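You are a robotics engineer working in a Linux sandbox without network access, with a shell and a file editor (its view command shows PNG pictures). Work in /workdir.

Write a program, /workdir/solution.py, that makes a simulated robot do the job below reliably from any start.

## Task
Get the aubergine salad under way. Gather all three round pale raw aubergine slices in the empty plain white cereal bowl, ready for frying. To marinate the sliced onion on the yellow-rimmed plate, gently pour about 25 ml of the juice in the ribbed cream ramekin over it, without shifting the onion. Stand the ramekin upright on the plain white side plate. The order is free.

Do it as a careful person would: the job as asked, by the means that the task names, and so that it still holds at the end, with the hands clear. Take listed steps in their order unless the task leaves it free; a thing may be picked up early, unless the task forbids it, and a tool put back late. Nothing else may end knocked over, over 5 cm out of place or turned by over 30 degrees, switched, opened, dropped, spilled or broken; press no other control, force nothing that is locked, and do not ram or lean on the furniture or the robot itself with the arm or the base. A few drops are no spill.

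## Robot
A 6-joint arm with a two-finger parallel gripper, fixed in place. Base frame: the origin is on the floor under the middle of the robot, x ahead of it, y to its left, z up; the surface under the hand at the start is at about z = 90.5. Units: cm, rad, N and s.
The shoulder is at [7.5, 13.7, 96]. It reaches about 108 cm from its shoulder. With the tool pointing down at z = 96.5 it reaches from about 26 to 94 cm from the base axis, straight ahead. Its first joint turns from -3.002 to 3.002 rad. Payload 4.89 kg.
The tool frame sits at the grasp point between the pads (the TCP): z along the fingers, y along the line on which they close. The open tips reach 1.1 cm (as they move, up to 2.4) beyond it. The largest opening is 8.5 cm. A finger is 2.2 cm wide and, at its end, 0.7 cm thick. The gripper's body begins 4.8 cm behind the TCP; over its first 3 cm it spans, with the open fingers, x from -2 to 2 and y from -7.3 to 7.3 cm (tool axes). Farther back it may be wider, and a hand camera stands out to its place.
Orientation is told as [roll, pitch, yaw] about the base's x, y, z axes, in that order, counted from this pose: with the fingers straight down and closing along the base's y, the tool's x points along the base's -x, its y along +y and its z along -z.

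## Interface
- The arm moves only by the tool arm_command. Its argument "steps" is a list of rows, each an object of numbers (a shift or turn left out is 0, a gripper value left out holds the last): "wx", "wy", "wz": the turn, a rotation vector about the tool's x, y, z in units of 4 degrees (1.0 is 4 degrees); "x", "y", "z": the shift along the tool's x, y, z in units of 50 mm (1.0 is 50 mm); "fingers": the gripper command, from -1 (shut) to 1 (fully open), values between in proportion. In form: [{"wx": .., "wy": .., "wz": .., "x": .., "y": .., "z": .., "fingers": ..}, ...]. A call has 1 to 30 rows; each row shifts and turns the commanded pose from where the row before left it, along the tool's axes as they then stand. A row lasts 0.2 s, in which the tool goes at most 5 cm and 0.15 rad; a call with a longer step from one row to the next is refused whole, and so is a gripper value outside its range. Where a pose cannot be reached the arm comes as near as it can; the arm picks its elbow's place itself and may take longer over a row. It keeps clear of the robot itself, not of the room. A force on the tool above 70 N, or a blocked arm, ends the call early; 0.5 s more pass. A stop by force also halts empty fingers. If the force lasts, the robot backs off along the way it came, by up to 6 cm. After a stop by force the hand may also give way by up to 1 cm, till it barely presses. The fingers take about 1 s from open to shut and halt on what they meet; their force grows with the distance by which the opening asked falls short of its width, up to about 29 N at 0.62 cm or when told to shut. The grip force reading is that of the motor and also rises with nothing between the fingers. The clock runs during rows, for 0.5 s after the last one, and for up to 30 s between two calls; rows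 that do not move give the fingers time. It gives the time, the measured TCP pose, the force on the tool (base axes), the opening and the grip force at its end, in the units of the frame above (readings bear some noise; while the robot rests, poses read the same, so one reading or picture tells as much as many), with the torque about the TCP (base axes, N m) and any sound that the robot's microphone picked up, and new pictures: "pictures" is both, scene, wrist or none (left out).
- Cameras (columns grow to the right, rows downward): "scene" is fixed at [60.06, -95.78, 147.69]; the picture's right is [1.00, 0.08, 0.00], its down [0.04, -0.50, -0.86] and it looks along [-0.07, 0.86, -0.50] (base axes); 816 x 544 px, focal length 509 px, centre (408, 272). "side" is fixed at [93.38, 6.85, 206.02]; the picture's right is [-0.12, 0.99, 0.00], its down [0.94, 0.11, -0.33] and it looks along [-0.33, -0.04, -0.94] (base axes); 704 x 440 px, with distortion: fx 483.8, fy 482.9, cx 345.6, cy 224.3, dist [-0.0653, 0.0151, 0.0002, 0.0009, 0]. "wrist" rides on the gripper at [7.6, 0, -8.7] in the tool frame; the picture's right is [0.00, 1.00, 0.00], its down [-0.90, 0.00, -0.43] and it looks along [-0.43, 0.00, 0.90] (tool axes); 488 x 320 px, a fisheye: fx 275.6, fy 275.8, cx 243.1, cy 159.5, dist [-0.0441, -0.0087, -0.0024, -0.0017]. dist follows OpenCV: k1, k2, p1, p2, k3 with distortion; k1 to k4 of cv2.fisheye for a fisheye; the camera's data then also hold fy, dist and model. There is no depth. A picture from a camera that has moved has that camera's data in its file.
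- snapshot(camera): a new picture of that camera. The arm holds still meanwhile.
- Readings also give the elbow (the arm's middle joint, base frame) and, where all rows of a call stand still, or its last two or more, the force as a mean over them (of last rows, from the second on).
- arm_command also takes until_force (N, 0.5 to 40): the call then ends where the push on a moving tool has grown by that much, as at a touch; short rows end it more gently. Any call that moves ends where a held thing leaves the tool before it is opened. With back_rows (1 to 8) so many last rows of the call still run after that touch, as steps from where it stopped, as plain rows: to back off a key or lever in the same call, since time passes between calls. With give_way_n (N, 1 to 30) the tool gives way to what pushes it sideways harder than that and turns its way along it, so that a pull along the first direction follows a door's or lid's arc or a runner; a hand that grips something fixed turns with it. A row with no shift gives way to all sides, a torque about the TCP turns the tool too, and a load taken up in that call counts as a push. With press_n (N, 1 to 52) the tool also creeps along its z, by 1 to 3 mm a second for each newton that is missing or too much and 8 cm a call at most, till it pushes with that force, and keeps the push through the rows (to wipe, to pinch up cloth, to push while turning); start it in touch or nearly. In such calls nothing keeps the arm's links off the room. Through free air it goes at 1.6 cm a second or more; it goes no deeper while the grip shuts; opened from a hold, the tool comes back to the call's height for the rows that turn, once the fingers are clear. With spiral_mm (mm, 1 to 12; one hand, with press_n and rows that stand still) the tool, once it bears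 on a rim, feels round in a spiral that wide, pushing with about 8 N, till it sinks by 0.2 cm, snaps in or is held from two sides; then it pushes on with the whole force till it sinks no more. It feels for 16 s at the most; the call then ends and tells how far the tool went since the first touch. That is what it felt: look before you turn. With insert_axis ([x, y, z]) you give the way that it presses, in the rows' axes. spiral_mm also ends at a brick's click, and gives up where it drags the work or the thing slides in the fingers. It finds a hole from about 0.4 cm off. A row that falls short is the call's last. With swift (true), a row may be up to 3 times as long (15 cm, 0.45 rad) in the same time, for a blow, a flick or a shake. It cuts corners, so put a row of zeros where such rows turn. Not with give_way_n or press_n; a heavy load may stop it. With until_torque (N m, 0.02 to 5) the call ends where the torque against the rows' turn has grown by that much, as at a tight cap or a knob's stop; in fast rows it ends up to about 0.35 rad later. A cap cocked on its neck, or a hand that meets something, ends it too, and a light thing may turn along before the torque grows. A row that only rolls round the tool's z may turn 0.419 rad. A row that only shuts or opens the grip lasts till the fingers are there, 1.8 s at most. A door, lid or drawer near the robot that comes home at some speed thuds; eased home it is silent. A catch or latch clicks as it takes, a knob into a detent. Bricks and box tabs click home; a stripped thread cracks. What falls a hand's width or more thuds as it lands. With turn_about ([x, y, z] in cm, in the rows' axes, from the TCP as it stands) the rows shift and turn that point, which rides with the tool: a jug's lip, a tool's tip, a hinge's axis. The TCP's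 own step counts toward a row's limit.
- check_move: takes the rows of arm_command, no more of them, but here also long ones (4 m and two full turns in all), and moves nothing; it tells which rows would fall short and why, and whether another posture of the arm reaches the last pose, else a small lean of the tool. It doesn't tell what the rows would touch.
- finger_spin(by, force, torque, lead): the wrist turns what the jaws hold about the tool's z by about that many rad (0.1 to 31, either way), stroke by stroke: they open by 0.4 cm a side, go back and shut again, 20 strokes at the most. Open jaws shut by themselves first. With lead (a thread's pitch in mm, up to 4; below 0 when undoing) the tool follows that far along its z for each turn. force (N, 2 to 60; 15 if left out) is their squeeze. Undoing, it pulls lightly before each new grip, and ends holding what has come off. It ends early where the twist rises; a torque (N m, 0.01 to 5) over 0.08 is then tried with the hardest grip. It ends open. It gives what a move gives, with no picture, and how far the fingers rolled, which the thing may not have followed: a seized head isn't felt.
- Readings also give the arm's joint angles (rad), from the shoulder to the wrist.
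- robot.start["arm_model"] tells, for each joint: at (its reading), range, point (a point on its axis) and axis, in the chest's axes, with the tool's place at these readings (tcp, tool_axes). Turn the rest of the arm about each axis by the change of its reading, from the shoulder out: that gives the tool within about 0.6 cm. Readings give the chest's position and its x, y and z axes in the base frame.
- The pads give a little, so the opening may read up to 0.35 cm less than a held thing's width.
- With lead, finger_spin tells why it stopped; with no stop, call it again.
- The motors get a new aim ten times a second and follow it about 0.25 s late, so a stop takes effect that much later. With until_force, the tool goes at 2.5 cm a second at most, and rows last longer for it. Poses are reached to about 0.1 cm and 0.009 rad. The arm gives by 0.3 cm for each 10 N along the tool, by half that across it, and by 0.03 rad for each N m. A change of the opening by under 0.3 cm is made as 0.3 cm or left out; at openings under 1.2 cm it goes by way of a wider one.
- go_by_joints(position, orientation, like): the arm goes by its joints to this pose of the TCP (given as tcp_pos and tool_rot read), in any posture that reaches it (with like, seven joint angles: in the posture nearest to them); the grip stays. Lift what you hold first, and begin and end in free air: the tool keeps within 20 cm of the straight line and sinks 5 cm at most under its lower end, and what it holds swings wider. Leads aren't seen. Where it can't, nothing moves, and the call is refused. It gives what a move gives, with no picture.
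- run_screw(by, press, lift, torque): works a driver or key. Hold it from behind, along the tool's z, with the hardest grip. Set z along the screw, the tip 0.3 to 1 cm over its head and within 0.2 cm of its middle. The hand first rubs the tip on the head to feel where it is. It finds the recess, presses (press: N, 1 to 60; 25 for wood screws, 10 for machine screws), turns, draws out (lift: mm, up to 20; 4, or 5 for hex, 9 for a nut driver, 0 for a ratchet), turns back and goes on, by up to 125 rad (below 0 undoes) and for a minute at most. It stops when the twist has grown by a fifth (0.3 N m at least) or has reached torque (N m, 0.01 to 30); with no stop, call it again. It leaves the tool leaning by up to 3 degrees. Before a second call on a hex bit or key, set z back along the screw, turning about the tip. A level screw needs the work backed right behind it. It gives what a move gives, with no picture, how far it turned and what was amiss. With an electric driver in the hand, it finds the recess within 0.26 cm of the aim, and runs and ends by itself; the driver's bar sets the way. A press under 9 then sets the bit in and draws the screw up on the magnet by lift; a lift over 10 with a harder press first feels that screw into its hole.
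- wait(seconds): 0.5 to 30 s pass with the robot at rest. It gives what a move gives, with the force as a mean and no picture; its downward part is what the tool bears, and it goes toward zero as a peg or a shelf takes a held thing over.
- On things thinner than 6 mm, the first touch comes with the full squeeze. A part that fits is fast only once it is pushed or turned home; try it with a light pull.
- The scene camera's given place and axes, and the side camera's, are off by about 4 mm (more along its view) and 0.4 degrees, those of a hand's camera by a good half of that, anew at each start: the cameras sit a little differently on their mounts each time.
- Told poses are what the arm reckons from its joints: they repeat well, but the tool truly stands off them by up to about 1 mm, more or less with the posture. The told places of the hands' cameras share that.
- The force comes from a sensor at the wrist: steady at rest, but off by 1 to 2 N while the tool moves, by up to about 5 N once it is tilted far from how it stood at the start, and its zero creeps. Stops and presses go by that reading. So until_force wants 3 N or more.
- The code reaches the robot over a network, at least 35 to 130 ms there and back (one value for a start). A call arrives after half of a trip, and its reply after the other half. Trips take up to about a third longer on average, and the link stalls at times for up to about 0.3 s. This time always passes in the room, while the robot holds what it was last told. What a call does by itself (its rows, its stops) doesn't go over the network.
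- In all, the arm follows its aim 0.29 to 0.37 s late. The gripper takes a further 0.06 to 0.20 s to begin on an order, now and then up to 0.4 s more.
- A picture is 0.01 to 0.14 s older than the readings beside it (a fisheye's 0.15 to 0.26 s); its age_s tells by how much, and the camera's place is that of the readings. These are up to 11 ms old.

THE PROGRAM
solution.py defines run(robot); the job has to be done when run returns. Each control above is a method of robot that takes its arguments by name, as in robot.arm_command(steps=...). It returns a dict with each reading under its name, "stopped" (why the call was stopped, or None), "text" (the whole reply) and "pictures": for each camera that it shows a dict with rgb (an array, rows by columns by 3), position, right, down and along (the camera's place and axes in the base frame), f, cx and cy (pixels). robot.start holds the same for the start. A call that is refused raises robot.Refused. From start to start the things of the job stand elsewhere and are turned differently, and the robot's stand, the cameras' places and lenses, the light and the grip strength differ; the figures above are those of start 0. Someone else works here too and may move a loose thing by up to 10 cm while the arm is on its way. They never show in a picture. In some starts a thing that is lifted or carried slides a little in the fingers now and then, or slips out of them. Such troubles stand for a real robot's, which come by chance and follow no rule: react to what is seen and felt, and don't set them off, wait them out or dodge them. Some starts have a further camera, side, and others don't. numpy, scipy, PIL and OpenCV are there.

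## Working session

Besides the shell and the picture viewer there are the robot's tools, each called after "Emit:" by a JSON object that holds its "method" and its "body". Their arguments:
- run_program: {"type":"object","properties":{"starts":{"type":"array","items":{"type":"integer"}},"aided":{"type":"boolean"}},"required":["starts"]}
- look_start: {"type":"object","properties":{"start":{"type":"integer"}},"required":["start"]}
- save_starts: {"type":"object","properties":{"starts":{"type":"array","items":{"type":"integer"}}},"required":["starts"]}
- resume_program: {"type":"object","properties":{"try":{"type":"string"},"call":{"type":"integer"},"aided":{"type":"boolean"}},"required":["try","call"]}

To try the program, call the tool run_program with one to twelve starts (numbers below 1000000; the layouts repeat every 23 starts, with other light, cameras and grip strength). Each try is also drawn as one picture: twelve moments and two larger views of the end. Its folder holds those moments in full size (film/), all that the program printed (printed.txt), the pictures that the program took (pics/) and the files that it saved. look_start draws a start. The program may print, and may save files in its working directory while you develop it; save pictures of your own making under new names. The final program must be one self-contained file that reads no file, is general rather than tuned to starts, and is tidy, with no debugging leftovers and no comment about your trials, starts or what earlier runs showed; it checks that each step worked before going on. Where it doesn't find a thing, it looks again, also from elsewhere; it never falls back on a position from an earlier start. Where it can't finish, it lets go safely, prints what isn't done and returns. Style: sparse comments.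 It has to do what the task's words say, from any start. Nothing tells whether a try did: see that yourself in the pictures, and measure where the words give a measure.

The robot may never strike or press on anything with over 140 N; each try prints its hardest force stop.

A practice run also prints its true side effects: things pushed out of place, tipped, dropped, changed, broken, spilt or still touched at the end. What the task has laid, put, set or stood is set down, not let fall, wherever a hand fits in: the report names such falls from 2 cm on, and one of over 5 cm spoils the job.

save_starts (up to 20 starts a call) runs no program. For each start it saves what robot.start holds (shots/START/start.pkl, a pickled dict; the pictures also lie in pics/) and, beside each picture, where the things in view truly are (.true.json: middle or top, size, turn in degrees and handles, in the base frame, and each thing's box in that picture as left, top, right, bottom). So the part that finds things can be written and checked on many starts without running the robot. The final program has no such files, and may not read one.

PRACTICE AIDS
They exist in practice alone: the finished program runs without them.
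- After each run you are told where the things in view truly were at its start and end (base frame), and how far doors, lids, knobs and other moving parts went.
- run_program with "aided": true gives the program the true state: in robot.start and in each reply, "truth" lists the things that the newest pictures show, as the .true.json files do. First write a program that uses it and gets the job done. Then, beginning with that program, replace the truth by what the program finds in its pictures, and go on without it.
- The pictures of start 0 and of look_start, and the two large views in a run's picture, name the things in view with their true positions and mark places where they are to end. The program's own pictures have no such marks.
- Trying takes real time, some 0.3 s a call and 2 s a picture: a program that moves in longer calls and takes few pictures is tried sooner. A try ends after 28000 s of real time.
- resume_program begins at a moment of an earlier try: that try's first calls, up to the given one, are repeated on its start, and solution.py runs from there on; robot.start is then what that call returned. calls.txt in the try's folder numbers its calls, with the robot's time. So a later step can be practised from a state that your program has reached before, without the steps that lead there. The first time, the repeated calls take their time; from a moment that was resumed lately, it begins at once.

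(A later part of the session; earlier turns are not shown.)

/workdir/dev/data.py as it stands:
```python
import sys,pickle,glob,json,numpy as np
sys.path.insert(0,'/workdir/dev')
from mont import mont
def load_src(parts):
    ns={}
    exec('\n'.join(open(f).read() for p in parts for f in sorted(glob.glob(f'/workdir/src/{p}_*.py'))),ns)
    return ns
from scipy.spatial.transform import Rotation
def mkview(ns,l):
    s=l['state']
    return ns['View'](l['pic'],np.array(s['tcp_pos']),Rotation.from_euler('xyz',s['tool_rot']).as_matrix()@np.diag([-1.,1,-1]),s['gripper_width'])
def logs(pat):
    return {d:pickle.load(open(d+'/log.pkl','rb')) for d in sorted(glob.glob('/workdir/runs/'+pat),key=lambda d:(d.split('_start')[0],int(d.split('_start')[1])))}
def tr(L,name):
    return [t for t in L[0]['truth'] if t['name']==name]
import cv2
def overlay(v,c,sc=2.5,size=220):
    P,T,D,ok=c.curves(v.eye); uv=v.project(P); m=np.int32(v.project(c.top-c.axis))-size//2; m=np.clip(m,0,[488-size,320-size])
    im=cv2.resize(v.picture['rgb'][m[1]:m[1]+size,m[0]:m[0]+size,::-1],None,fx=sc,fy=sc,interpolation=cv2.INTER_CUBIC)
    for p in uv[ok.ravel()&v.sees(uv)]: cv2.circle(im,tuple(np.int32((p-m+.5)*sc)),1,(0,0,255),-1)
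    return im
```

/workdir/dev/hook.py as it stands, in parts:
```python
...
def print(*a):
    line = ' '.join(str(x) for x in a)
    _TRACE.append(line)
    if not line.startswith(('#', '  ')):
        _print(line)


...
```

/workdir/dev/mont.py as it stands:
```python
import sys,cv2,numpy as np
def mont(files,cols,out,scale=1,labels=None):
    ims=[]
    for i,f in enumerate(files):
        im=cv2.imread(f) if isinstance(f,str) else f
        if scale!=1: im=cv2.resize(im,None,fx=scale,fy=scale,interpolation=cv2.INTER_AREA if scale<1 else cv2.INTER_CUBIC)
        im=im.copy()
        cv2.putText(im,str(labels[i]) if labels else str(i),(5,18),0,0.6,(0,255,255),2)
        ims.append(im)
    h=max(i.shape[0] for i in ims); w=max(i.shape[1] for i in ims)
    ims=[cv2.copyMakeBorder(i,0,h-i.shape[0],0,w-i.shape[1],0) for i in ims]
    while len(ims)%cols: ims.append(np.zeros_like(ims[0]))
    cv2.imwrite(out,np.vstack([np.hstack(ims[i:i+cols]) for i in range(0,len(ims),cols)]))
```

Emit:
{"method": "run_program", "body": {"starts": [0,1,2,3,4,5,6,7,8,9,10,11], "aided": true}}

```text
start 0: the program ran to its end; ended at 221 s after 115 calls; force stops 0; side effects: onion sliver tipped; ramekin is still touched; picture: runs/018_start0/film.png
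truly, at the start (base frame, cm): raw aubergine slice middle [46.2, 21.0, 90.8], turned 56.0 degrees; cereal bowl middle [52.8, 42.7, 93.9], turned -66.0 degrees; raw aubergine slice middle [64.9, 11.7, 90.8], turned -143.0 degrees; raw aubergine slice middle [46.7, 6.7, 90.8], turned -112.0 degrees; ramekin middle [58.5, 21.8, 92.8], turned 179.0 degrees; yellow-rimmed plate middle [82.8, 2.8, 91.8], turned -90.0 degrees; side plate middle [54.1, -40.0, 91.5], turned 138.0 degrees
truly, at the end (base frame, cm): raw aubergine slice middle [46.2, 21.0, 90.8], turned 56.0 degrees; cereal bowl middle [52.8, 42.7, 93.9], turned -66.0 degrees; raw aubergine slice middle [64.9, 11.7, 90.8], turned -143.0 degrees; raw aubergine slice middle [46.7, 6.7, 90.8], turned -112.0 degrees; ramekin middle [80.8, -15.1, 103.7], turned 179.0 degrees; yellow-rimmed plate middle [82.8, 2.8, 91.8], turned -90.0 degrees; side plate middle [54.1, -40.0, 91.5], turned 138.0 degrees; onion heart middle [80.3, -1.7, 92.2], turned 39.0 degrees; inner onion layer middle [80.3, -1.4, 92.1], turned 39.0 degrees; outer onion layer middle [83.7, -2.0, 91.7], turned -100.0 degrees; onion sliver middle [81.5, -1.5, 91.7], turned -45.0 degrees; middle onion layer middle [83.5, -1.8, 91.7], turned -100.0 degrees; inner onion layer middle [83.3, -1.7, 91.7], turned -100.0 degrees; middle onion layer middle [78.8, -2.0, 91.4], turned 128.0 degrees; outer onion layer middle [78.6, -2.0, 91.5], turned 128.0 degrees; onion heart middle [83.1, -1.6, 91.7], turned -100.0 degrees
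0.0,-3.8 ['20.8/-0.5', '22.9/0.15', '26.4/-0.7']

start 1: the program ran to its end; ended at 194 s after 106 calls; force stops 0; side effects: ramekin is still touched; picture: runs/018_start1/film.png
truly, at the start (base frame, cm): raw aubergine slice middle [54.2, 20.2, 90.8], turned -61.0 degrees; cereal bowl middle [62.0, 41.8, 93.9], turned -75.0 degrees; raw aubergine slice middle [43.9, 29.5, 90.8], turned 87.0 degrees; raw aubergine slice middle [39.6, 15.6, 90.8], turned 34.0 degrees; ramekin middle [43.1, 4.1, 92.8], turned 27.0 degrees; yellow-rimmed plate middle [77.8, 2.8, 91.8], turned -90.0 degrees; side plate middle [49.7, -24.1, 91.5], turned 100.0 degrees; onion sliver middle [72.0, 3.0, 91.7], turned 69.0 degrees; inner onion layer middle [72.5, 0.1, 92.0], turned -48.0 degrees; middle onion layer middle [72.7, 0.1, 91.9], turned -48.0 degrees; outer onion layer middle [72.0, 1.7, 91.5], turned -35.0 degrees; outer onion layer middle [73.1, 3.9, 92.0], turned 100.0 degrees; outer onion layer middle [73.0, 0.2, 91.9], turned -48.0 degrees; outer onion layer middle [73.6, -2.0, 91.5], turned 126.0 degrees; red onion piece middle [74.3, 5.5, 92.1], turned -123.0 degrees; onion heart middle [75.9, 2.5, 92.8], turned -64.0 degrees
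truly, at the end (base frame, cm): raw aubergine slice middle [54.2, 20.2, 90.8], turned -61.0 degrees; cereal bowl middle [62.0, 41.8, 93.9], turned -75.0 degrees; raw aubergine slice middle [43.9, 29.5, 90.8], turned 87.0 degrees; raw aubergine slice middle [45.5, 11.8, 90.8], turned 38.0 degrees; ramekin middle [76.0, -15.2, 103.9], turned 24.0 degrees; yellow-rimmed plate middle [77.8, 2.8, 91.8], turned -90.0 degrees; side plate middle [49.7, -24.1, 91.5], turned 100.0 degrees; onion heart middle [75.5, -1.6, 92.0], turned 43.0 degrees; onion heart middle [77.8, -1.4, 92.2], turned -101.0 degrees; inner onion layer middle [78.0, -1.6, 92.1], turned -101.0 degrees; middle onion layer middle [78.2, -1.7, 92.0], turned -101.0 degrees; inner onion layer middle [75.5, -1.3, 92.1], turned 43.0 degrees; outer onion layer middle [78.3, -1.8, 91.9], turned -101.0 degrees; inner onion layer middle [74.0, -2.1, 91.4], turned 126.0 degrees; middle onion layer middle [73.8, -2.1, 91.5], turned 126.0 degrees; outer onion layer middle [73.6, -2.1, 91.5], turned 126.0 degrees
The ramekin slid in the fingers; taking it anew.
0.6,-3.8 ['19.1/-0.0', '26.5/-0.3']

start 2: the program ran to its end; ended at 230 s after 135 calls; force stops 0; side effects: ramekin is still touched; picture: runs/018_start2/film.png
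truly, at the start (base frame, cm): raw aubergine slice middle [47.7, 7.6, 90.8], turned 119.0 degrees; cereal bowl middle [48.1, 57.0, 93.9], turned 175.0 degrees; raw aubergine slice middle [55.8, 11.5, 90.8], turned -129.0 degrees; raw aubergine slice middle [44.9, 32.0, 90.8], turned -30.0 degrees; ramekin middle [63.3, -6.8, 92.8], turned -105.0 degrees; yellow-rimmed plate middle [82.8, 2.8, 91.8], turned -90.0 degrees; side plate middle [53.8, -28.6, 91.5], turned 113.0 degrees; inner onion layer middle [77.5, 0.1, 92.0], turned -48.0 degrees; outer onion layer middle [78.1, 3.9, 92.0], turned 100.0 degrees; outer onion layer middle [77.0, 1.7, 91.5], turned -35.0 degrees; middle onion layer middle [77.7, 0.1, 91.9], turned -48.0 degrees; outer onion layer middle [78.0, 0.2, 91.9], turned -48.0 degrees; outer onion layer middle [78.6, -2.0, 91.5], turned 126.0 degrees; red onion piece middle [79.3, 5.5, 92.1], turned -123.0 degrees; inner onion layer middle [79.9, 6.8, 92.1], turned -47.0 degrees; outer onion layer middle [80.4, -0.7, 92.1], turned 41.0 degrees
truly, at the end (base frame, cm): raw aubergine slice middle [47.7, 7.6, 90.8], turned 119.0 degrees; cereal bowl middle [48.1, 57.0, 93.9], turned 175.0 degrees; raw aubergine slice middle [55.8, 11.5, 90.8], turned -129.0 degrees; raw aubergine slice middle [44.9, 32.0, 90.8], turned -30.0 degrees; ramekin middle [80.5, -15.1, 103.2], turned -104.0 degrees; yellow-rimmed plate middle [82.8, 2.8, 91.8], turned -90.0 degrees; side plate middle [53.8, -28.6, 91.5], turned 113.0 degrees; onion heart middle [80.5, -1.6, 92.0], turned 43.0 degrees; onion heart middle [82.8, -1.4, 92.2], turned -101.0 degrees; inner onion layer middle [83.0, -1.6, 92.1], turned -101.0 degrees; inner onion layer middle [80.5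, -1.3, 92.1], turned 43.0 degrees; middle onion layer middle [83.2, -1.7, 92.0], turned -101.0 degrees; outer onion layer middle [83.4, -1.8, 91.9], turned -101.0 degrees; inner onion layer middle [79.0, -2.1, 91.4], turned 126.0 degrees; middle onion layer middle [78.8, -2.1, 91.5], turned 126.0 degrees; outer onion layer middle [78.6, -2.1, 91.5], turned 126.0 degrees
The ramekin slid in the fingers; taking it anew.
1.2,-3.8 ['18.9/0.29', '22.7/1.40', '26.7/0.68']

start 3: the program ran to its end; ended at 141 s after 79 calls; force stops 0; side effects: ramekin is still touched; picture: runs/018_start3/film.png
truly, at the start (base frame, cm): raw aubergine slice middle [39.6, 28.0, 90.8], turned 49.0 degrees; cereal bowl middle [57.9, 41.4, 93.9], turned -72.0 degrees; raw aubergine slice middle [58.1, 4.4, 90.8], turned 160.0 degrees; raw aubergine slice middle [42.8, 16.9, 90.8], turned 163.0 degrees; ramekin middle [45.0, 0.4, 92.8], turned 151.0 degrees; yellow-rimmed plate middle [77.8, 2.8, 91.8], turned -90.0 degrees; side plate middle [49.2, -35.6, 91.5], turned 8.0 degrees
truly, at the end (base frame, cm): raw aubergine slice middle [39.6, 28.0, 90.8], turned 49.0 degrees; cereal bowl middle [57.9, 41.4, 93.9], turned -72.0 degrees; raw aubergine slice middle [58.1, 4.4, 90.8], turned 160.0 degrees; raw aubergine slice middle [42.8, 16.9, 90.8], turned 163.0 degrees; ramekin middle [75.7, -15.1, 103.6], turned 158.0 degrees; yellow-rimmed plate middle [77.8, 2.8, 91.8], turned -90.0 degrees; side plate middle [49.2, -35.6, 91.5], turned 8.0 degrees; onion heart middle [77.7, -1.4, 92.2], turned -101.0 degrees; inner onion layer middle [78.0, -1.6, 92.1], turned -101.0 degrees; inner onion layer middle [75.5, -1.3, 92.1], turned 42.0 degrees; middle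 onion layer middle [78.1, -1.7, 92.0], turned -101.0 degrees; outer onion layer middle [78.3, -1.8, 91.9], turned -101.0 degrees; inner onion layer middle [73.9, -2.1, 91.4], turned 126.0 degrees; middle onion layer middle [73.8, -2.1, 91.5], turned 126.0 degrees; outer onion layer middle [73.6, -2.1, 91.5], turned 126.0 degrees; middle onion layer middle [75.5, -1.0, 92.1], turned 42.0 degrees
The ramekin slid in the fingers; taking it anew.
0.0,-3.0 ['23.7/-1.6']

start 4: the program ran to its end; ended at 111 s after 59 calls; force stops 0; side effects: ramekin is still touched; picture: runs/018_start4/film.png
truly, at the start (base frame, cm): raw aubergine slice middle [60.6, 12.9, 90.8], turned -79.0 degrees; cereal bowl middle [58.7, 35.8, 93.9], turned 4.0 degrees; raw aubergine slice middle [44.4, 6.0, 90.8], turned 2.0 degrees; raw aubergine slice middle [62.5, 21.8, 90.8], turned 124.0 degrees; ramekin middle [55.4, 2.2, 92.8], turned -38.0 degrees; yellow-rimmed plate middle [82.8, 2.8, 91.8], turned -90.0 degrees; side plate middle [49.8, -33.0, 91.5], turned -94.0 degrees; teaspoon middle [80.0, -26.5, 91.2], turned 3.0 degrees; tongs middle [83.7, -32.6, 92.0], turned -2.0 degrees
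truly, at the end (base frame, cm): raw aubergine slice middle [60.6, 12.9, 90.8], turned -79.0 degrees; cereal bowl middle [58.7, 35.8, 93.9], turned 4.0 degrees; raw aubergine slice middle [44.4, 6.0, 90.8], turned 2.0 degrees; raw aubergine slice middle [62.5, 21.8, 90.8], turned 124.0 degrees; ramekin middle [80.5, -15.0, 103.6], turned -29.0 degrees; yellow-rimmed plate middle [82.8, 2.8, 91.8], turned -90.0 degrees; side plate middle [49.8, -33.0, 91.5], turned -94.0 degrees; onion heart middle [80.5, -1.7, 92.0], turned 42.0 degrees; onion heart middle [82.7, -1.4, 92.2], turned -101.0 degrees; inner onion layer middle [83.0, -1.6, 92.1], turned -101.0 degrees; inner onion layer middle [80.5, -1.3, 92.1], turned 42.0 degrees; middle onion layer middle [83.1, -1.7, 92.0], turned -101.0 degrees; outer onion layer middle [83.3, -1.8, 91.9], turned -101.0 degrees; inner onion layer middle [78.9, -2.1, 91.4], turned 126.0 degrees; middle onion layer middle [78.8, -2.1, 91.5], turned 126.0 degrees; outer onion layer middle [78.6, -2.0, 91.5], turned 126.0 degrees
0.6,-3.0 ['24.6/-1.8']

start 5: the program ran to its end; ended at 158 s after 87 calls; force stops 0; side effects: ramekin is still touched; picture: runs/018_start5/film.png
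truly, at the start (base frame, cm): raw aubergine slice middle [62.9, 24.1, 90.8], turned -105.0 degrees; cereal bowl middle [55.7, 46.8, 93.9], turned -86.0 degrees; raw aubergine slice middle [51.5, 28.6, 90.8], turned 65.0 degrees; raw aubergine slice middle [51.3, 13.1, 90.8], turned -41.0 degrees; ramekin middle [57.3, -0.1, 92.8], turned 116.0 degrees; yellow-rimmed plate middle [82.8, 2.8, 91.8], turned -90.0 degrees; side plate middle [52.8, -36.8, 91.5], turned -74.0 degrees
truly, at the end (base frame, cm): raw aubergine slice middle [62.9, 24.1, 90.8], turned -105.0 degrees; cereal bowl middle [55.7, 46.8, 93.9], turned -86.0 degrees; raw aubergine slice middle [51.5, 28.6, 90.8], turned 65.0 degrees; raw aubergine slice middle [51.3, 13.1, 90.8], turned -41.0 degrees; ramekin middle [81.2, -15.2, 103.8], turned 113.0 degrees; yellow-rimmed plate middle [82.8, 2.8, 91.8], turned -90.0 degrees; side plate middle [52.8, -36.8, 91.5], turned -74.0 degrees; onion heart middle [80.6, -1.7, 92.0], turned 43.0 degrees; onion heart middle [82.8, -1.5, 92.0], turned -102.0 degrees; middle onion layer middle [83.2, -1.8, 91.9], turned -102.0 degrees; inner onion layer middle [80.5, -1.3, 92.1], turned 43.0 degrees; outer onion layer middle [83.4, -1.9, 91.8], turned -102.0 degrees; middle onion layer middle [78.8, -2.1, 91.5], turned 126.0 degrees; middle onion layer middle [80.5, -1.0, 92.1], turned 43.0 degrees; outer onion layer middle [78.6, -2.1, 91.5], turned 126.0 degrees; outer onion layer middle [80.5, -0.7, 92.1], turned 43.0 degrees
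1.2,-3.0 ['21.3/-0.3', '25.8/-1.0']

start 6: the program ran to its end; ended at 187 s after 108 calls; force stops 0; side effects: ramekin is still touched; picture: runs/018_start6/film.png
truly, at the start (base frame, cm): raw aubergine slice middle [60.1, 22.4, 90.8], turned 72.0 degrees; cereal bowl middle [52.6, 43.8, 93.9], turned 160.0 degrees; raw aubergine slice middle [67.4, 23.3, 90.8], turned -2.0 degrees; raw aubergine slice middle [45.5, 23.0, 90.8], turned -70.0 degrees; ramekin middle [58.5, 0.2, 92.8], turned 2.0 degrees; yellow-rimmed plate middle [82.8, -2.2, 91.8], turned -90.0 degrees; side plate middle [55.7, -20.6, 91.5], turned -88.0 degrees; outer onion layer middle [78.1, -1.1, 92.0], turned 100.0 degrees; outer onion layer middle [77.0, -3.3, 91.5], turned -35.0 degrees; middle onion layer middle [77.7, -4.9, 91.9], turned -48.0 degrees; outer onion layer middle [78.0, -4.8, 91.9], turned -48.0 degrees; red onion piece middle [79.3, 0.5, 92.1], turned -123.0 degrees; inner onion layer middle [79.9, 1.7, 92.1], turned -48.0 degrees; middle onion layer middle [80.0, 1.8, 92.1], turned -47.0 degrees; outer onion layer middle [80.2, 1.9, 92.2], turned -47.0 degrees; inner onion layer middle [81.2, -2.5, 92.8], turned -64.0 degrees
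truly, at the end (base frame, cm): raw aubergine slice middle [60.1, 22.4, 90.8], turned 72.0 degrees; cereal bowl middle [52.6, 43.8, 93.9], turned 160.0 degrees; raw aubergine slice middle [67.4, 23.3, 90.8], turned -2.0 degrees; raw aubergine slice middle [45.5, 23.0, 90.8], turned -70.0 degrees; ramekin middle [80.6, -19.9, 104.0], turned 1.0 degrees; yellow-rimmed plate middle [82.8, -2.2, 91.8], turned -90.0 degrees; side plate middle [55.7, -20.6, 91.5], turned -88.0 degrees; onion heart middle [80.5, -6.7, 92.0], turned 43.0 degrees; onion heart middle [82.8, -6.4, 92.2], turned -101.0 degrees; inner onion layer middle [83.0, -6.6, 92.1], turned -101.0 degrees; inner onion layer middle [80.5, -6.3, 92.1], turned 43.0 degrees; middle onion layer middle [83.2, -6.7, 92.0], turned -101.0 degrees; outer onion layer middle [83.3, -6.8, 91.9], turned -101.0 degrees; inner onion layer middle [79.0, -7.1, 91.4], turned 126.0 degrees; middle onion layer middle [78.8, -7.1, 91.5], turned 126.0 degrees; outer onion layer middle [78.6, -7.1, 91.5], turned 126.0 degrees
The ramekin slid in the fingers; taking it anew.
0.0,-3.8 ['22.4/-0.6', '26.9/-1.2']

start 7: the program ran to its end; ended at 266 s after 155 calls; force stops 0; side effects: ramekin is still touched; picture: runs/018_start7/film.png
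truly, at the start (base frame, cm): raw aubergine slice middle [60.6, 24.3, 90.8], turned -64.0 degrees; cereal bowl middle [58.3, 46.6, 93.9], turned 172.0 degrees; raw aubergine slice middle [45.0, 25.1, 90.8], turned -100.0 degrees; raw aubergine slice middle [48.3, 33.5, 90.8], turned -95.0 degrees; ramekin middle [52.0, 9.2, 92.8], turned -151.0 degrees; yellow-rimmed plate middle [77.8, 7.8, 91.8], turned -90.0 degrees; side plate middle [51.5, -35.3, 91.5], turned 165.0 degrees
truly, at the end (base frame, cm): raw aubergine slice middle [60.6, 24.3, 90.8], turned -64.0 degrees; cereal bowl middle [58.3, 46.6, 93.9], turned 172.0 degrees; raw aubergine slice middle [45.0, 25.1, 90.8], turned -100.0 degrees; raw aubergine slice middle [48.3, 33.5, 90.8], turned -95.0 degrees; ramekin middle [75.9, -10.0, 104.0], turned -158.0 degrees; yellow-rimmed plate middle [77.8, 7.8, 91.8], turned -90.0 degrees; side plate middle [51.5, -35.3, 91.5], turned 165.0 degrees; onion heart middle [75.5, 3.4, 92.0], turned 44.0 degrees; onion heart middle [77.8, 3.5, 92.1], turned -101.0 degrees; inner onion layer middle [78.0, 3.4, 92.0], turned -101.0 degrees; middle onion layer middle [78.2, 3.3, 91.9], turned -101.0 degrees; inner onion layer middle [75.5, 3.7, 92.1], turned 44.0 degrees; outer onion layer middle [78.4, 3.2, 91.8], turned -101.0 degrees; inner onion layer middle [74.0, 2.9, 91.4], turned 127.0 degrees; middle onion layer middle [73.8, 2.9, 91.5], turned 127.0 degrees; outer onion layer middle [73.6, 2.9, 91.5], turned 127.0 degrees
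The ramekin slid in the fingers; taking it anew.
The ramekin slid in the fingers; taking it anew.
0.6,-3.8 ['19.8/-0.3', '21.5/0.75', '27.1/-0.0']

start 8: the program ran to its end; ended at 160 s after 87 calls; force stops 0; side effects: ramekin is still touched; picture: runs/018_start8/film.png
truly, at the start (base frame, cm): raw aubergine slice middle [49.2, 35.3, 90.8], turned 42.0 degrees; cereal bowl middle [65.9, 43.9, 93.9], turned 47.0 degrees; raw aubergine slice middle [46.1, 0.0, 90.8], turned 142.0 degrees; raw aubergine slice middle [48.3, 11.2, 90.8], turned 17.0 degrees; ramekin middle [59.2, -1.6, 92.8], turned -122.0 degrees; yellow-rimmed plate middle [82.8, 2.8, 91.8], turned -90.0 degrees; side plate middle [56.9, -38.0, 91.5], turned 167.0 degrees
truly, at the end (base frame, cm): raw aubergine slice middle [49.2, 35.3, 90.8], turned 42.0 degrees; cereal bowl middle [65.9, 43.9, 93.9], turned 47.0 degrees; raw aubergine slice middle [46.1, 0.0, 90.8], turned 142.0 degrees; raw aubergine slice middle [48.3, 11.2, 90.8], turned 17.0 degrees; ramekin middle [80.8, -15.2, 103.6], turned -120.0 degrees; yellow-rimmed plate middle [82.8, 2.8, 91.8], turned -90.0 degrees; side plate middle [56.9, -38.0, 91.5], turned 167.0 degrees; onion heart middle [80.5, -1.7, 92.0], turned 42.0 degrees; onion heart middle [82.8, -1.4, 92.2], turned -101.0 degrees; inner onion layer middle [83.0, -1.6, 92.1], turned -101.0 degrees; middle onion layer middle [83.2, -1.7, 92.0], turned -101.0 degrees; inner onion layer middle [80.5, -1.3, 92.1], turned 42.0 degrees; outer onion layer middle [83.3, -1.8, 91.9], turned -101.0 degrees; inner onion layer middle [78.9, -2.1, 91.4], turned 126.0 degrees; middle onion layer middle [78.8, -2.1, 91.5], turned 126.0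 degrees; outer onion layer middle [78.6, -2.1, 91.5], turned 126.0 degrees
1.2,-3.8 ['18.7/0.32', '26.3/0.27']

start 9: the program ran to its end; ended at 167 s after 86 calls; force stops 0; side effects: ramekin is still touched; picture: runs/018_start9/film.png
truly, at the start (base frame, cm): raw aubergine slice middle [40.9, 29.3, 90.8], turned 76.0 degrees; cereal bowl middle [45.2, 45.4, 93.9], turned -8.0 degrees; raw aubergine slice middle [57.3, 18.7, 90.8], turned 101.0 degrees; raw aubergine slice middle [59.7, 39.8, 90.8], turned -63.0 degrees; ramekin middle [45.3, 5.8, 92.8], turned 48.0 degrees; yellow-rimmed plate middle [77.8, 7.8, 91.8], turned -90.0 degrees; side plate middle [50.5, -27.4, 91.5], turned 84.0 degrees
truly, at the end (base frame, cm): raw aubergine slice middle [40.9, 29.3, 90.8], turned 76.0 degrees; cereal bowl middle [45.2, 45.4, 93.9], turned -8.0 degrees; raw aubergine slice middle [57.3, 18.7, 90.8], turned 101.0 degrees; raw aubergine slice middle [59.7, 39.8, 90.8], turned -63.0 degrees; ramekin middle [75.7, -10.0, 103.5], turned 50.0 degrees; yellow-rimmed plate middle [77.8, 7.8, 91.8], turned -90.0 degrees; side plate middle [50.5, -27.4, 91.5], turned 84.0 degrees; onion heart middle [75.5, 3.3, 92.0], turned 43.0 degrees; onion heart middle [77.8, 3.6, 92.2], turned -101.0 degrees; outer onion layer middle [78.3, 3.2, 91.9], turned -101.0 degrees; inner onion layer middle [74.0, 2.9, 91.4], turned 126.0 degrees; middle onion layer middle [73.8, 2.9, 91.5], turned 126.0 degrees; outer onion layer middle [73.6, 2.9, 91.5], turned 126.0 degrees; middle onion layer middle [75.5, 4.0, 92.1], turned 43.0 degrees; outer onion layer middle [75.4, 4.3, 92.1], turned 43.0 degrees; middle onion layer middle [77.0, 3.5, 91.3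], turned 70.0 degrees
0.0,-3.0 ['20.1/0.19', '23.8/0.55']

start 10: the program ran to its end; ended at 222 s after 115 calls; force stops 0; side effects: ramekin is still touched; picture: runs/018_start10/film.png
truly, at the start (base frame, cm): raw aubergine slice middle [54.6, 16.8, 90.8], turned 175.0 degrees; cereal bowl middle [47.1, 44.0, 93.9], turned 132.0 degrees; raw aubergine slice middle [50.2, 8.8, 90.8], turned -133.0 degrees; raw aubergine slice middle [43.8, 18.1, 90.8], turned 121.0 degrees; ramekin middle [47.2, -19.2, 92.8], turned -80.0 degrees; yellow-rimmed plate middle [77.8, -2.2, 91.8], turned -90.0 degrees; side plate middle [50.2, -38.4, 91.5], turned 167.0 degrees; outer onion layer middle [73.1, -1.1, 92.0], turned 100.0 degrees; outer onion layer middle [72.0, -3.3, 91.5], turned -35.0 degrees; outer onion layer middle [73.0, -4.8, 91.9], turned -48.0 degrees; red onion piece middle [74.3, 0.5, 92.1], turned -123.0 degrees; onion heart middle [74.6, 1.7, 92.0], turned -48.0 degrees; inner onion layer middle [74.9, 1.8, 92.1], turned -47.0 degrees; middle onion layer middle [75.0, 1.8, 92.1], turned -47.0 degrees; outer onion layer middle [75.2, 1.9, 92.2], turned -47.0 degrees; inner onion layer middle [76.2, -2.5, 92.8], turned -64.0 degrees
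truly, at the end (base frame, cm): raw aubergine slice middle [54.6, 16.8, 90.8], turned 175.0 degrees; cereal bowl middle [47.1, 44.0, 93.9], turned 132.0 degrees; raw aubergine slice middle [50.2, 8.8, 90.8], turned -133.0 degrees; raw aubergine slice middle [43.8, 18.1, 90.8], turned 121.0 degrees; ramekin middle [75.8, -20.0, 103.7], turned -78.0 degrees; yellow-rimmed plate middle [77.8, -2.2, 91.8], turned -90.0 degrees; side plate middle [50.2, -38.4, 91.5], turned 167.0 degrees; onion heart middle [75.5, -6.6, 92.0], turned 43.0 degrees; onion heart middle [77.9, -6.5, 92.1], turned -100.0 degrees; inner onion layer middle [75.5, -6.3, 92.1], turned 43.0 degrees; middle onion layer middle [78.3, -6.8, 91.9], turned -100.0 degrees; outer onion layer middle [78.5, -6.9, 91.8], turned -100.0 degrees; inner onion layer middle [74.0, -7.1, 91.4], turned 127.0 degrees; middle onion layer middle [73.8, -7.1, 91.5], turned 127.0 degrees; outer onion layer middle [73.6, -7.1, 91.5], turned 127.0 degrees; middle onion layer middle [75.4, -6.0, 92.1], turned 43.0 degrees
0.6,-3.0 ['19.3/0.23', '22.3/1.41', '26.0/0.98']

start 11: the program ran to its end; ended at 199 s after 107 calls; force stops 0; side effects: ramekin is still touched; picture: runs/018_start11/film.png
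truly, at the start (base frame, cm): raw aubergine slice middle [60.6, 9.7, 90.8], turned -133.0 degrees; cereal bowl middle [56.4, 40.2, 93.9], turned -92.0 degrees; raw aubergine slice middle [61.4, 22.6, 90.8], turned 11.0 degrees; raw aubergine slice middle [46.3, 25.0, 90.8], turned -85.0 degrees; ramekin middle [43.9, 1.3, 92.8], turned 64.0 degrees; yellow-rimmed plate middle [77.8, 2.8, 91.8], turned -90.0 degrees; side plate middle [46.9, -24.2, 91.5], turned 129.0 degrees
truly, at the end (base frame, cm): raw aubergine slice middle [60.6, 9.7, 90.8], turned -133.0 degrees; cereal bowl middle [56.4, 40.2, 93.9], turned -92.0 degrees; raw aubergine slice middle [61.4, 22.6, 90.8], turned 11.0 degrees; raw aubergine slice middle [46.3, 25.0, 90.8], turned -85.0 degrees; ramekin middle [75.7, -15.2, 104.1], turned 82.0 degrees; yellow-rimmed plate middle [77.8, 2.8, 91.8], turned -90.0 degrees; side plate middle [46.9, -24.2, 91.5], turned 129.0 degrees; onion heart middle [75.5, -1.7, 92.0], turned 43.0 degrees; onion heart middle [77.8, -1.5, 92.2], turned -101.0 degrees; inner onion layer middle [78.0, -1.6, 92.1], turned -101.0 degrees; inner onion layer middle [75.5, -1.3, 92.1], turned 43.0 degrees; middle onion layer middle [78.2, -1.7, 92.0], turned -101.0 degrees; outer onion layer middle [78.4, -1.8, 91.9], turned -101.0 degrees; inner onion layer middle [74.0, -2.1, 91.4], turned 126.0 degrees; middle onion layer middle [73.8, -2.1, 91.5], turned 126.0 degrees; outer onion layer middle [73.6, -2.1, 91.5], turned 126.0 degrees
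The ramekin slid in the fingers; taking it anew.
1.2,-3.0 ['15.4/1.56', '23.9/1.82']
```

```bash
cd /workdir/dev; python3 heaps.py 018; grep -h 'measure \|poured\|anew' ../runs/018_start{0,2,7,10}/trace.txt | grep -v '^#' | cut -c1-150
```

```text
  measure [ 0.02 -4.11  0.61] [-0.56 -2.38] 2.426 [0.68 1.   1.   0.86] 69.33984908952499
  measure [-0.01 -4.14  0.64] [-0.53 -3.03] 2.423 [0.68 0.95 1.   0.82] 69.49409756569217
  measure [-0.01 -4.13  0.63] [-0.6  -2.49] 2.827 [0.68 1.   1.   0.76] 48.59891018086977
  poured 20.8951873848224 tilt 38.72383344646806 error -0.5959620312516987
  measure [-0.03 -4.12  0.61] [-0.59 -2.43] 2.867 [0.66 1.   1.   0.75] 46.532657087775135
  poured 22.961440477917037 tilt 40.31128365961057 error 0.15894122464861493
  measure [-0.   -4.14  0.62] [-0.54 -2.43] 2.936 [0.66 1.   1.   0.76] 43.022400134915586
  poured 26.471697430776587 tilt 40.937130155347134 error -0.710751268734943
  measure [-0.27 -4.16  0.5 ] [ 0.09 -2.56] 2.452 [0.97 0.84 1.   1.  ] 67.99327379051982
  measure [-0.26 -4.21  1.22] [-1.42 -3.59] 2.443 [1.  0.9 1.  1. ] 68.49047270311519
The ramekin slid in the fingers; taking it anew.
  measure [-0.22 -4.17  0.6 ] [ 0.13 -2.39] 2.455 [1.   0.84 1.   0.97] 67.82225631239098
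  measure [-0.25 -4.21  0.73] [-1.08 -3.26] 2.822 [0.95 0.95 1.   1.  ] 48.8483551074305
  poured 18.973901204960477 tilt 39.5166299754757 error 0.2951037028751055
  measure [-0.26 -4.24  0.72] [-1.12 -3.24] 2.895 [0.97 0.95 1.   0.98] 45.08546772963358
  poured 22.7367885827574 tilt 42.160527600300775 error 1.4045012005163402
  measure [-0.22 -4.17  1.09] [-1.36 -3.42] 2.975 [1.   0.95 1.   1.  ] 41.03539291294679
  poured 26.786863399444186 tilt 43.228070763126624 error 0.6841299465266669
  measure [ 0.21 -4.16  0.59] [-0.19 -1.73] 2.408 [1.   0.95 1.   0.76] 70.27810507667552
  measure [ 0.24 -4.21  0.64] [-0.22 -2.02] 2.411 [0.95 1.   1.   0.79] 70.16095146231746
  measure [ 0.24 -4.19  0.67] [-0.37 -2.5 ] 2.793 [0.97 0.95 1.   0.78] 50.30702419315414
  poured 19.853927269163314 tilt 38.28375010438126 error -0.37238437615375247
  measure [ 0.24 -4.2   1.39] [-0.69 -2.53] 2.827 [0.98 1.   1.   0.79] 48.57730064332206
  poured 21.583650818995395 tilt 40.085032885692854 error 0.756702120820434
The ramekin slid in the fingers; taking it anew.
  measure [ 0.27 -4.23  0.26] [-0.54 -2.27] 2.848 [0.97 1.   1.   0.67] 47.50996525381152
  measure [ 0.19 -4.21  0.97] [-0.61 -2.38] 2.958 [0.95 0.91 1.   0.67] 41.90828646082642
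  poured 27.1853296119805 tilt 42.094137266390064 error -0.0515095189627838
The ramekin slid in the fingers; taking it anew.
  measure [ 0.28 -4.21  0.08] [-0.28 -2.41] 2.977 [1.   0.79 1.   0.61] 40.931470446254835
  measure [-0.09 -4.23  0.35] [-0.37 -2.42] 2.576 [1.   0.74 1.   0.89] 61.53480602557547
  measure [-0.07 -4.26  0.35] [-0.41 -2.94] 2.566 [1.   0.75 1.   0.89] 62.03811206528288
  measure [-0.07 -4.23  0.4 ] [-0.48 -2.77] 2.942 [0.95 0.95 1.   0.73] 42.726282846987246
  poured 19.311829218295635 tilt 42.011920403821385 error 0.23287498246621158
  measure [-0.07 -4.27  0.43] [-0.48 -2.78] 3.002 [1.   0.85 1.   0.75] 39.683590413879585
  poured 22.354521651403296 tilt 44.592567672002275 error 1.4168160644520957
  measure [-0.09 -4.25  0.42] [-0.41 -2.9 ] 3.074 [1.   0.75 1.   0.75] 36.012131723339905
  poured 26.025980341942976 tilt 45.98048393782529 error 0.9896712786562314
```

View /workdir/dev/a.png

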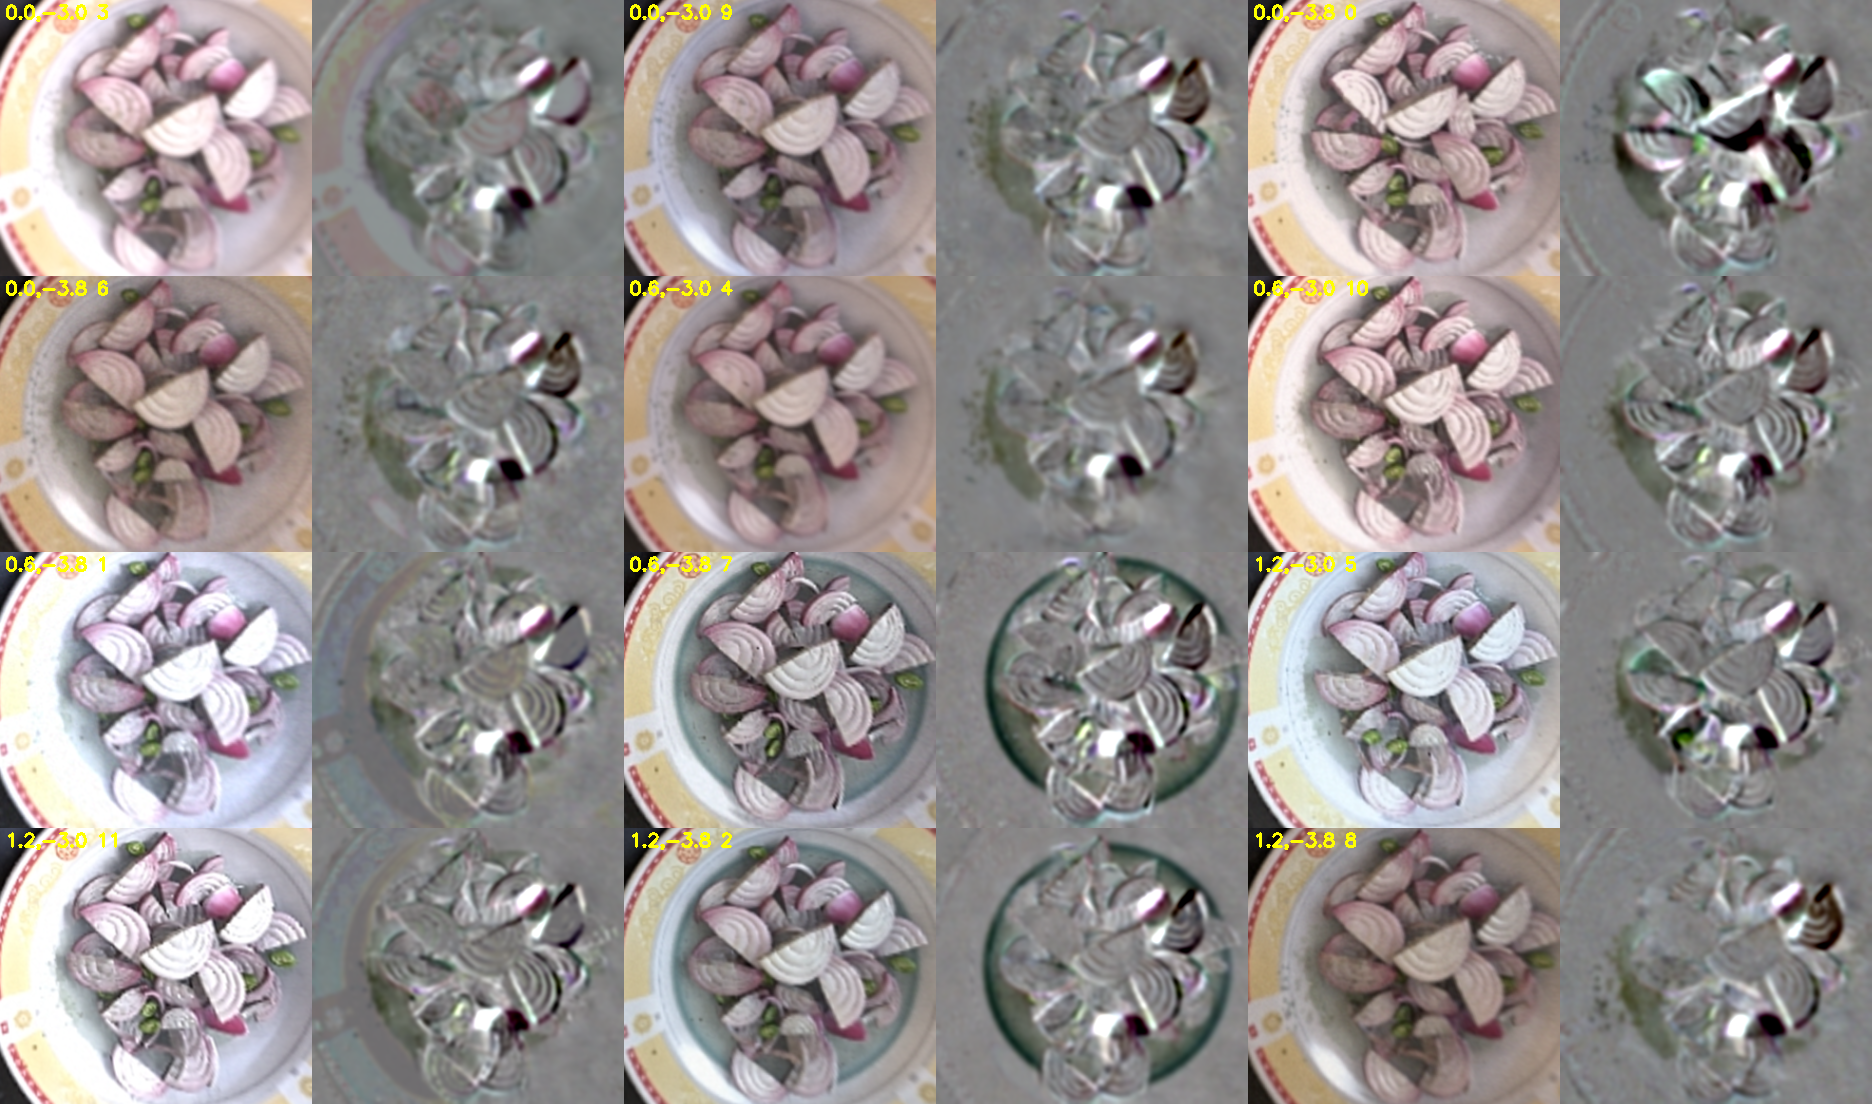

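```bash
cd /workdir/dev; grep -v 'slide\|spot' ../runs/018_start0/trace.txt | sed -n '18,200p' | cut -c1-150 | grep -v ' pic ' | head -80; python3 - <<'E'
from data import *
L=list(logs('018_start0').values())[0]
for i,l in enumerate(L):
    T=[t for t in l['truth'] if 'onion' in t['name'] and 'size' in t]
    print(i,l['tag'],l['state']['time_s'],[(t['name'][:5],t['centre'],t['yaw'],t['tilt']) for t in T if t['size'] in ([3.2,2.3,0.6],)], len(T))
E
```

```text
#21 t38.9 pour_portion>measure_juice>travel n9 p[58.52, 25.82, 97.31] r[-0.044, -0.014, -0.007] F[-0.3, 0.3, -2.2] w0.56 g27.5  
  measure [-0.01 -4.14  0.64] [-0.53 -3.03] 2.423 [0.68 0.95 1.   0.82] 69.49409756569217
#25 t44.1 pour_portion>pour>hover>travel n9 p[58.53, 25.83, 103.87] r[-0.044, -0.014, -0.007] F[-0.2, -0.6, -3.0] w0.56 g27.6  
#26 t48.8 pour_portion>pour>hover>travel n20 p[82.86, 7.33, 103.84] r[-0.049, -0.012, 0.002] F[-0.2, -0.1, -2.9] w0.56 g27.9  
#27 t50.5 pour_portion>pour>hover>travel n5 p[82.82, 7.23, 100.18] r[-0.054, -0.012, 0.002] F[-0.2, 0.0, -2.6] w0.56 g27.8  
#30 t55.2 pour_portion>pour>tip n14 p[82.81, 4.15, 101.75] r[0.405, -0.003, -0.005] F[-1.2, 0.5, -3.4] w0.56 g27.7  
#33 t58.7 pour_portion>pour>tip n8 p[82.73, 3.74, 102.04] r[0.45, -0.007, -0.007] F[-0.8, 0.2, -2.9] w0.56 g27.7  
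#36 t66.7 pour_portion>pour>tip n30 p[82.86, 3.32, 102.1] r[0.504, -0.011, 0.002] F[-1.0, 0.5, -3.6] w0.56 g27.4  
#37 t68.4 pour_portion>pour>tip n5 p[82.78, 3.22, 102.33] r[0.506, -0.01, -0.007] F[-1.3, -0.1, -3.1] w0.56 g27.9  
#40 t76.4 pour_portion>pour>tip n30 p[82.77, 2.92, 102.38] r[0.567, -0.005, -0.007] F[-1.3, 0.5, -3.7] w0.56 g27.2  
#41 t78.5 pour_portion>pour>tip n7 p[82.78, 2.76, 102.45] r[0.558, -0.005, -0.007] F[-1.9, 0.2, -3.4] w0.56 g27.7  
#44 t86.4 pour_portion>pour>tip n30 p[82.8, 2.39, 102.59] r[0.621, -0.009, 0.0] F[-1.5, 0.4, -3.1] w0.56 g27.9  
#45 t89.2 pour_portion>pour>tip n10 p[82.74, 2.27, 102.74] r[0.623, -0.009, -0.009] F[-1.1, 0.1, -3.4] w0.56 g28.3  
#49 t95.8 pour_portion>pour>tip n16 p[82.85, 7.09, 100.17] r[-0.052, -0.014, 0.004] F[-0.2, -0.3, -2.0] w0.56 g28.0  
#50 t97.5 pour_portion>measure_juice>travel n5 p[82.83, 7.1, 103.89] r[-0.052, -0.012, 0.003] F[-0.7, -0.2, -2.8] w0.56 g28.1  
#51 t102.2 pour_portion>measure_juice>travel n20 p[58.5, 25.93, 104.0] r[-0.05, -0.005, 0.003] F[-0.1, -0.2, -2.0] w0.56 g28.1  
#52 t104.8 pour_portion>measure_juice>travel n9 p[58.52, 25.97, 97.36] r[-0.056, -0.007, -0.005] F[-0.2, -0.1, -2.3] w0.56 g27.8  
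  measure [-0.01 -4.13  0.63] [-0.6  -2.49] 2.827 [0.68 1.   1.   0.76] 48.59891018086977
  poured 20.8951873848224 tilt 38.72383344646806 error -0.5959620312516987
#56 t110.0 pour_portion>pour>hover>travel n9 p[58.5, 25.93, 103.79] r[-0.056, -0.007, -0.005] F[-0.5, 0.0, -2.2] w0.56 g27.8  
#57 t115.6 pour_portion>pour>hover>travel n20 p[82.78, 7.15, 103.99] r[-0.044, -0.017, 0.004] F[0.0, 0.1, -2.2] w0.56 g28.0  
#58 t118.2 pour_portion>pour>hover>travel n5 p[82.83, 7.27, 100.22] r[-0.038, -0.007, -0.005] F[-0.2, -0.3, -2.7] w0.56 g27.4  
#61 t123.5 pour_portion>pour>tip n17 p[82.73, 3.13, 102.36] r[0.518, -0.007, -0.002] F[-1.4, 0.5, -3.3] w0.56 g27.6  
#64 t127.0 pour_portion>pour>tip n8 p[82.77, 2.85, 102.48] r[0.571, -0.01, -0.009] F[-1.7, 0.0, -3.3] w0.56 g27.7  
#67 t132.5 pour_portion>pour>tip n18 p[82.8, 2.49, 102.61] r[0.602, -0.007, -0.003] F[-1.8, 0.2, -3.6] w0.56 g27.6  
#70 t138.0 pour_portion>pour>tip n18 p[82.8, 2.29, 102.59] r[0.64, -0.012, -0.003] F[-1.8, 0.3, -3.2] w0.56 g28.0  
#73 t142.6 pour_portion>pour>tip n13 p[82.76, 1.94, 102.83] r[0.66, -0.002, -0.012] F[-2.0, -0.1, -3.1] w0.56 g27.8  
#77 t149.4 pour_portion>pour>tip n17 p[82.82, 7.15, 100.21] r[-0.042, -0.016, 0.003] F[-0.3, -0.7, -2.3] w0.56 g28.3  
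#78 t151.1 pour_portion>measure_juice>travel n5 p[82.75, 7.12, 103.88] r[-0.042, -0.016, 0.003] F[-0.5, 0.0, -2.4] w0.56 g28.2  
#79 t156.0 pour_portion>measure_juice>travel n20 p[58.56, 25.96, 104.0] r[-0.046, -0.011, -0.005] F[-0.3, -0.4, -2.6] w0.56 g27.8  
#80 t158.5 pour_portion>measure_juice>travel n9 p[58.47, 25.89, 97.33] r[-0.042, -0.01, 0.003] F[-0.4, -0.1, -2.0] w0.56 g27.4  
  measure [-0.03 -4.12  0.61] [-0.59 -2.43] 2.867 [0.66 1.   1.   0.75] 46.532657087775135
  poured 22.961440477917037 tilt 40.31128365961057 error 0.15894122464861493
#84 t163.7 pour_portion>pour>hover>travel n9 p[58.46, 25.92, 103.79] r[-0.042, -0.01, 0.003] F[-0.5, 0.1, -2.7] w0.56 g28.1  
#85 t168.4 pour_portion>pour>hover>travel n20 p[82.82, 7.18, 103.93] r[-0.042, -0.01, 0.003] F[-0.7, 0.5, -2.5] w0.56 g27.9  
#86 t170.1 pour_portion>pour>hover>travel n5 p[82.83, 7.26, 100.22] r[-0.042, -0.01, 0.003] F[-0.4, -0.6, -2.2] w0.56 g27.7  
#89 t175.4 pour_portion>pour>tip n17 p[82.7, 2.93, 102.37] r[0.546, -0.004, -0.011] F[-1.5, 0.3, -3.1] w0.56 g28.1  
#92 t178.9 pour_portion>pour>tip n8 p[82.81, 2.53, 102.59] r[0.602, -0.009, -0.004] F[-1.8, 0.3, -3.4] w0.56 g27.9  
#95 t183.7 pour_portion>pour>tip n14 p[82.69, 2.29, 102.58] r[0.632, -0.015, -0.005] F[-1.8, 0.5, -3.8] w0.56 g27.7  
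#98 t187.9 pour_portion>pour>tip n11 p[82.84, 2.06, 102.73] r[0.651, -0.004, -0.005] F[-1.9, 0.1, -3.3] w0.56 g27.8  
#101 t193.0 pour_portion>pour>tip n15 p[82.67, 1.91, 102.84] r[0.672, -0.007, -0.012] F[-1.7, 0.3, -3.3] w0.56 g27.6  
#105 t199.9 pour_portion>pour>tip n17 p[82.83, 7.11, 100.1] r[-0.04, -0.016, 0.003] F[-0.3, -0.4, -3.1] w0.56 g27.6  
#106 t201.6 pour_portion>measure_juice>travel n5 p[82.85, 7.1, 103.93] r[-0.04, -0.014, 0.003] F[-0.4, 0.0, -2.5] w0.56 g27.5  
#107 t206.3 pour_portion>measure_juice>travel n20 p[58.5, 26.01, 103.93] r[-0.045, -0.009, -0.005] F[-0.4, -0.3, -2.5] w0.56 g27.6  
#108 t208.8 pour_portion>measure_juice>travel n9 p[58.51, 25.91, 97.34] r[-0.042, -0.009, 0.003] F[-0.5, -0.5, -2.6] w0.56 g27.6  
  measure [-0.   -4.14  0.62] [-0.54 -2.43] 2.936 [0.66 1.   1.   0.76] 43.022400134915586
  poured 26.471697430776587 tilt 40.937130155347134 error -0.710751268734943
#112 t213.9 travel n9 p[58.49, 25.83, 103.85] r[-0.042, -0.009, 0.003] F[-0.6, -0.5, -2.5] w0.56 g27.7  
#113 t220.0 travel n27 p[80.82, -11.01, 106.41] r[-0.042, -0.009, 0.003] F[-0.8, -0.4, -2.5] w0.56 g28.3  
0.0,-3.8 ['20.8/-0.5', '22.9/0.15', '26.4/-0.7']
0 hover 4.0 [] 0
1 take_ramekin 8.3 [] 0
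2 measure_juice 19.8 [] 0
3 look 29.9 [] 9
4 measure_juice 41.4 [] 0
5 hover 51.6 [] 8
6 pour 56.2 [] 8
7 pour 59.8 [('red o', [79.3, 5.5, 92.1], -123.0, 40)] 9
8 pour 69.4 [] 9
9 pour 79.5 [] 9
10 pour 90.2 [] 9
11 measure_juice 107.2 [] 0
12 hover 119.2 [] 8
13 pour 124.5 [] 8
14 pour 128.1 [] 9
15 pour 133.6 [] 9
16 pour 139.1 [] 9
17 pour 143.6 [] 9
18 measure_juice 161.0 [] 0
19 hover 171.1 [] 8
20 pour 176.4 [] 9
21 pour 180.0 [] 9
22 pour 184.8 [] 9
23 pour 188.9 [] 9
24 pour 194.1 [] 9
25 measure_juice 211.2 [] 0
26 look 221.1 [] 9
```

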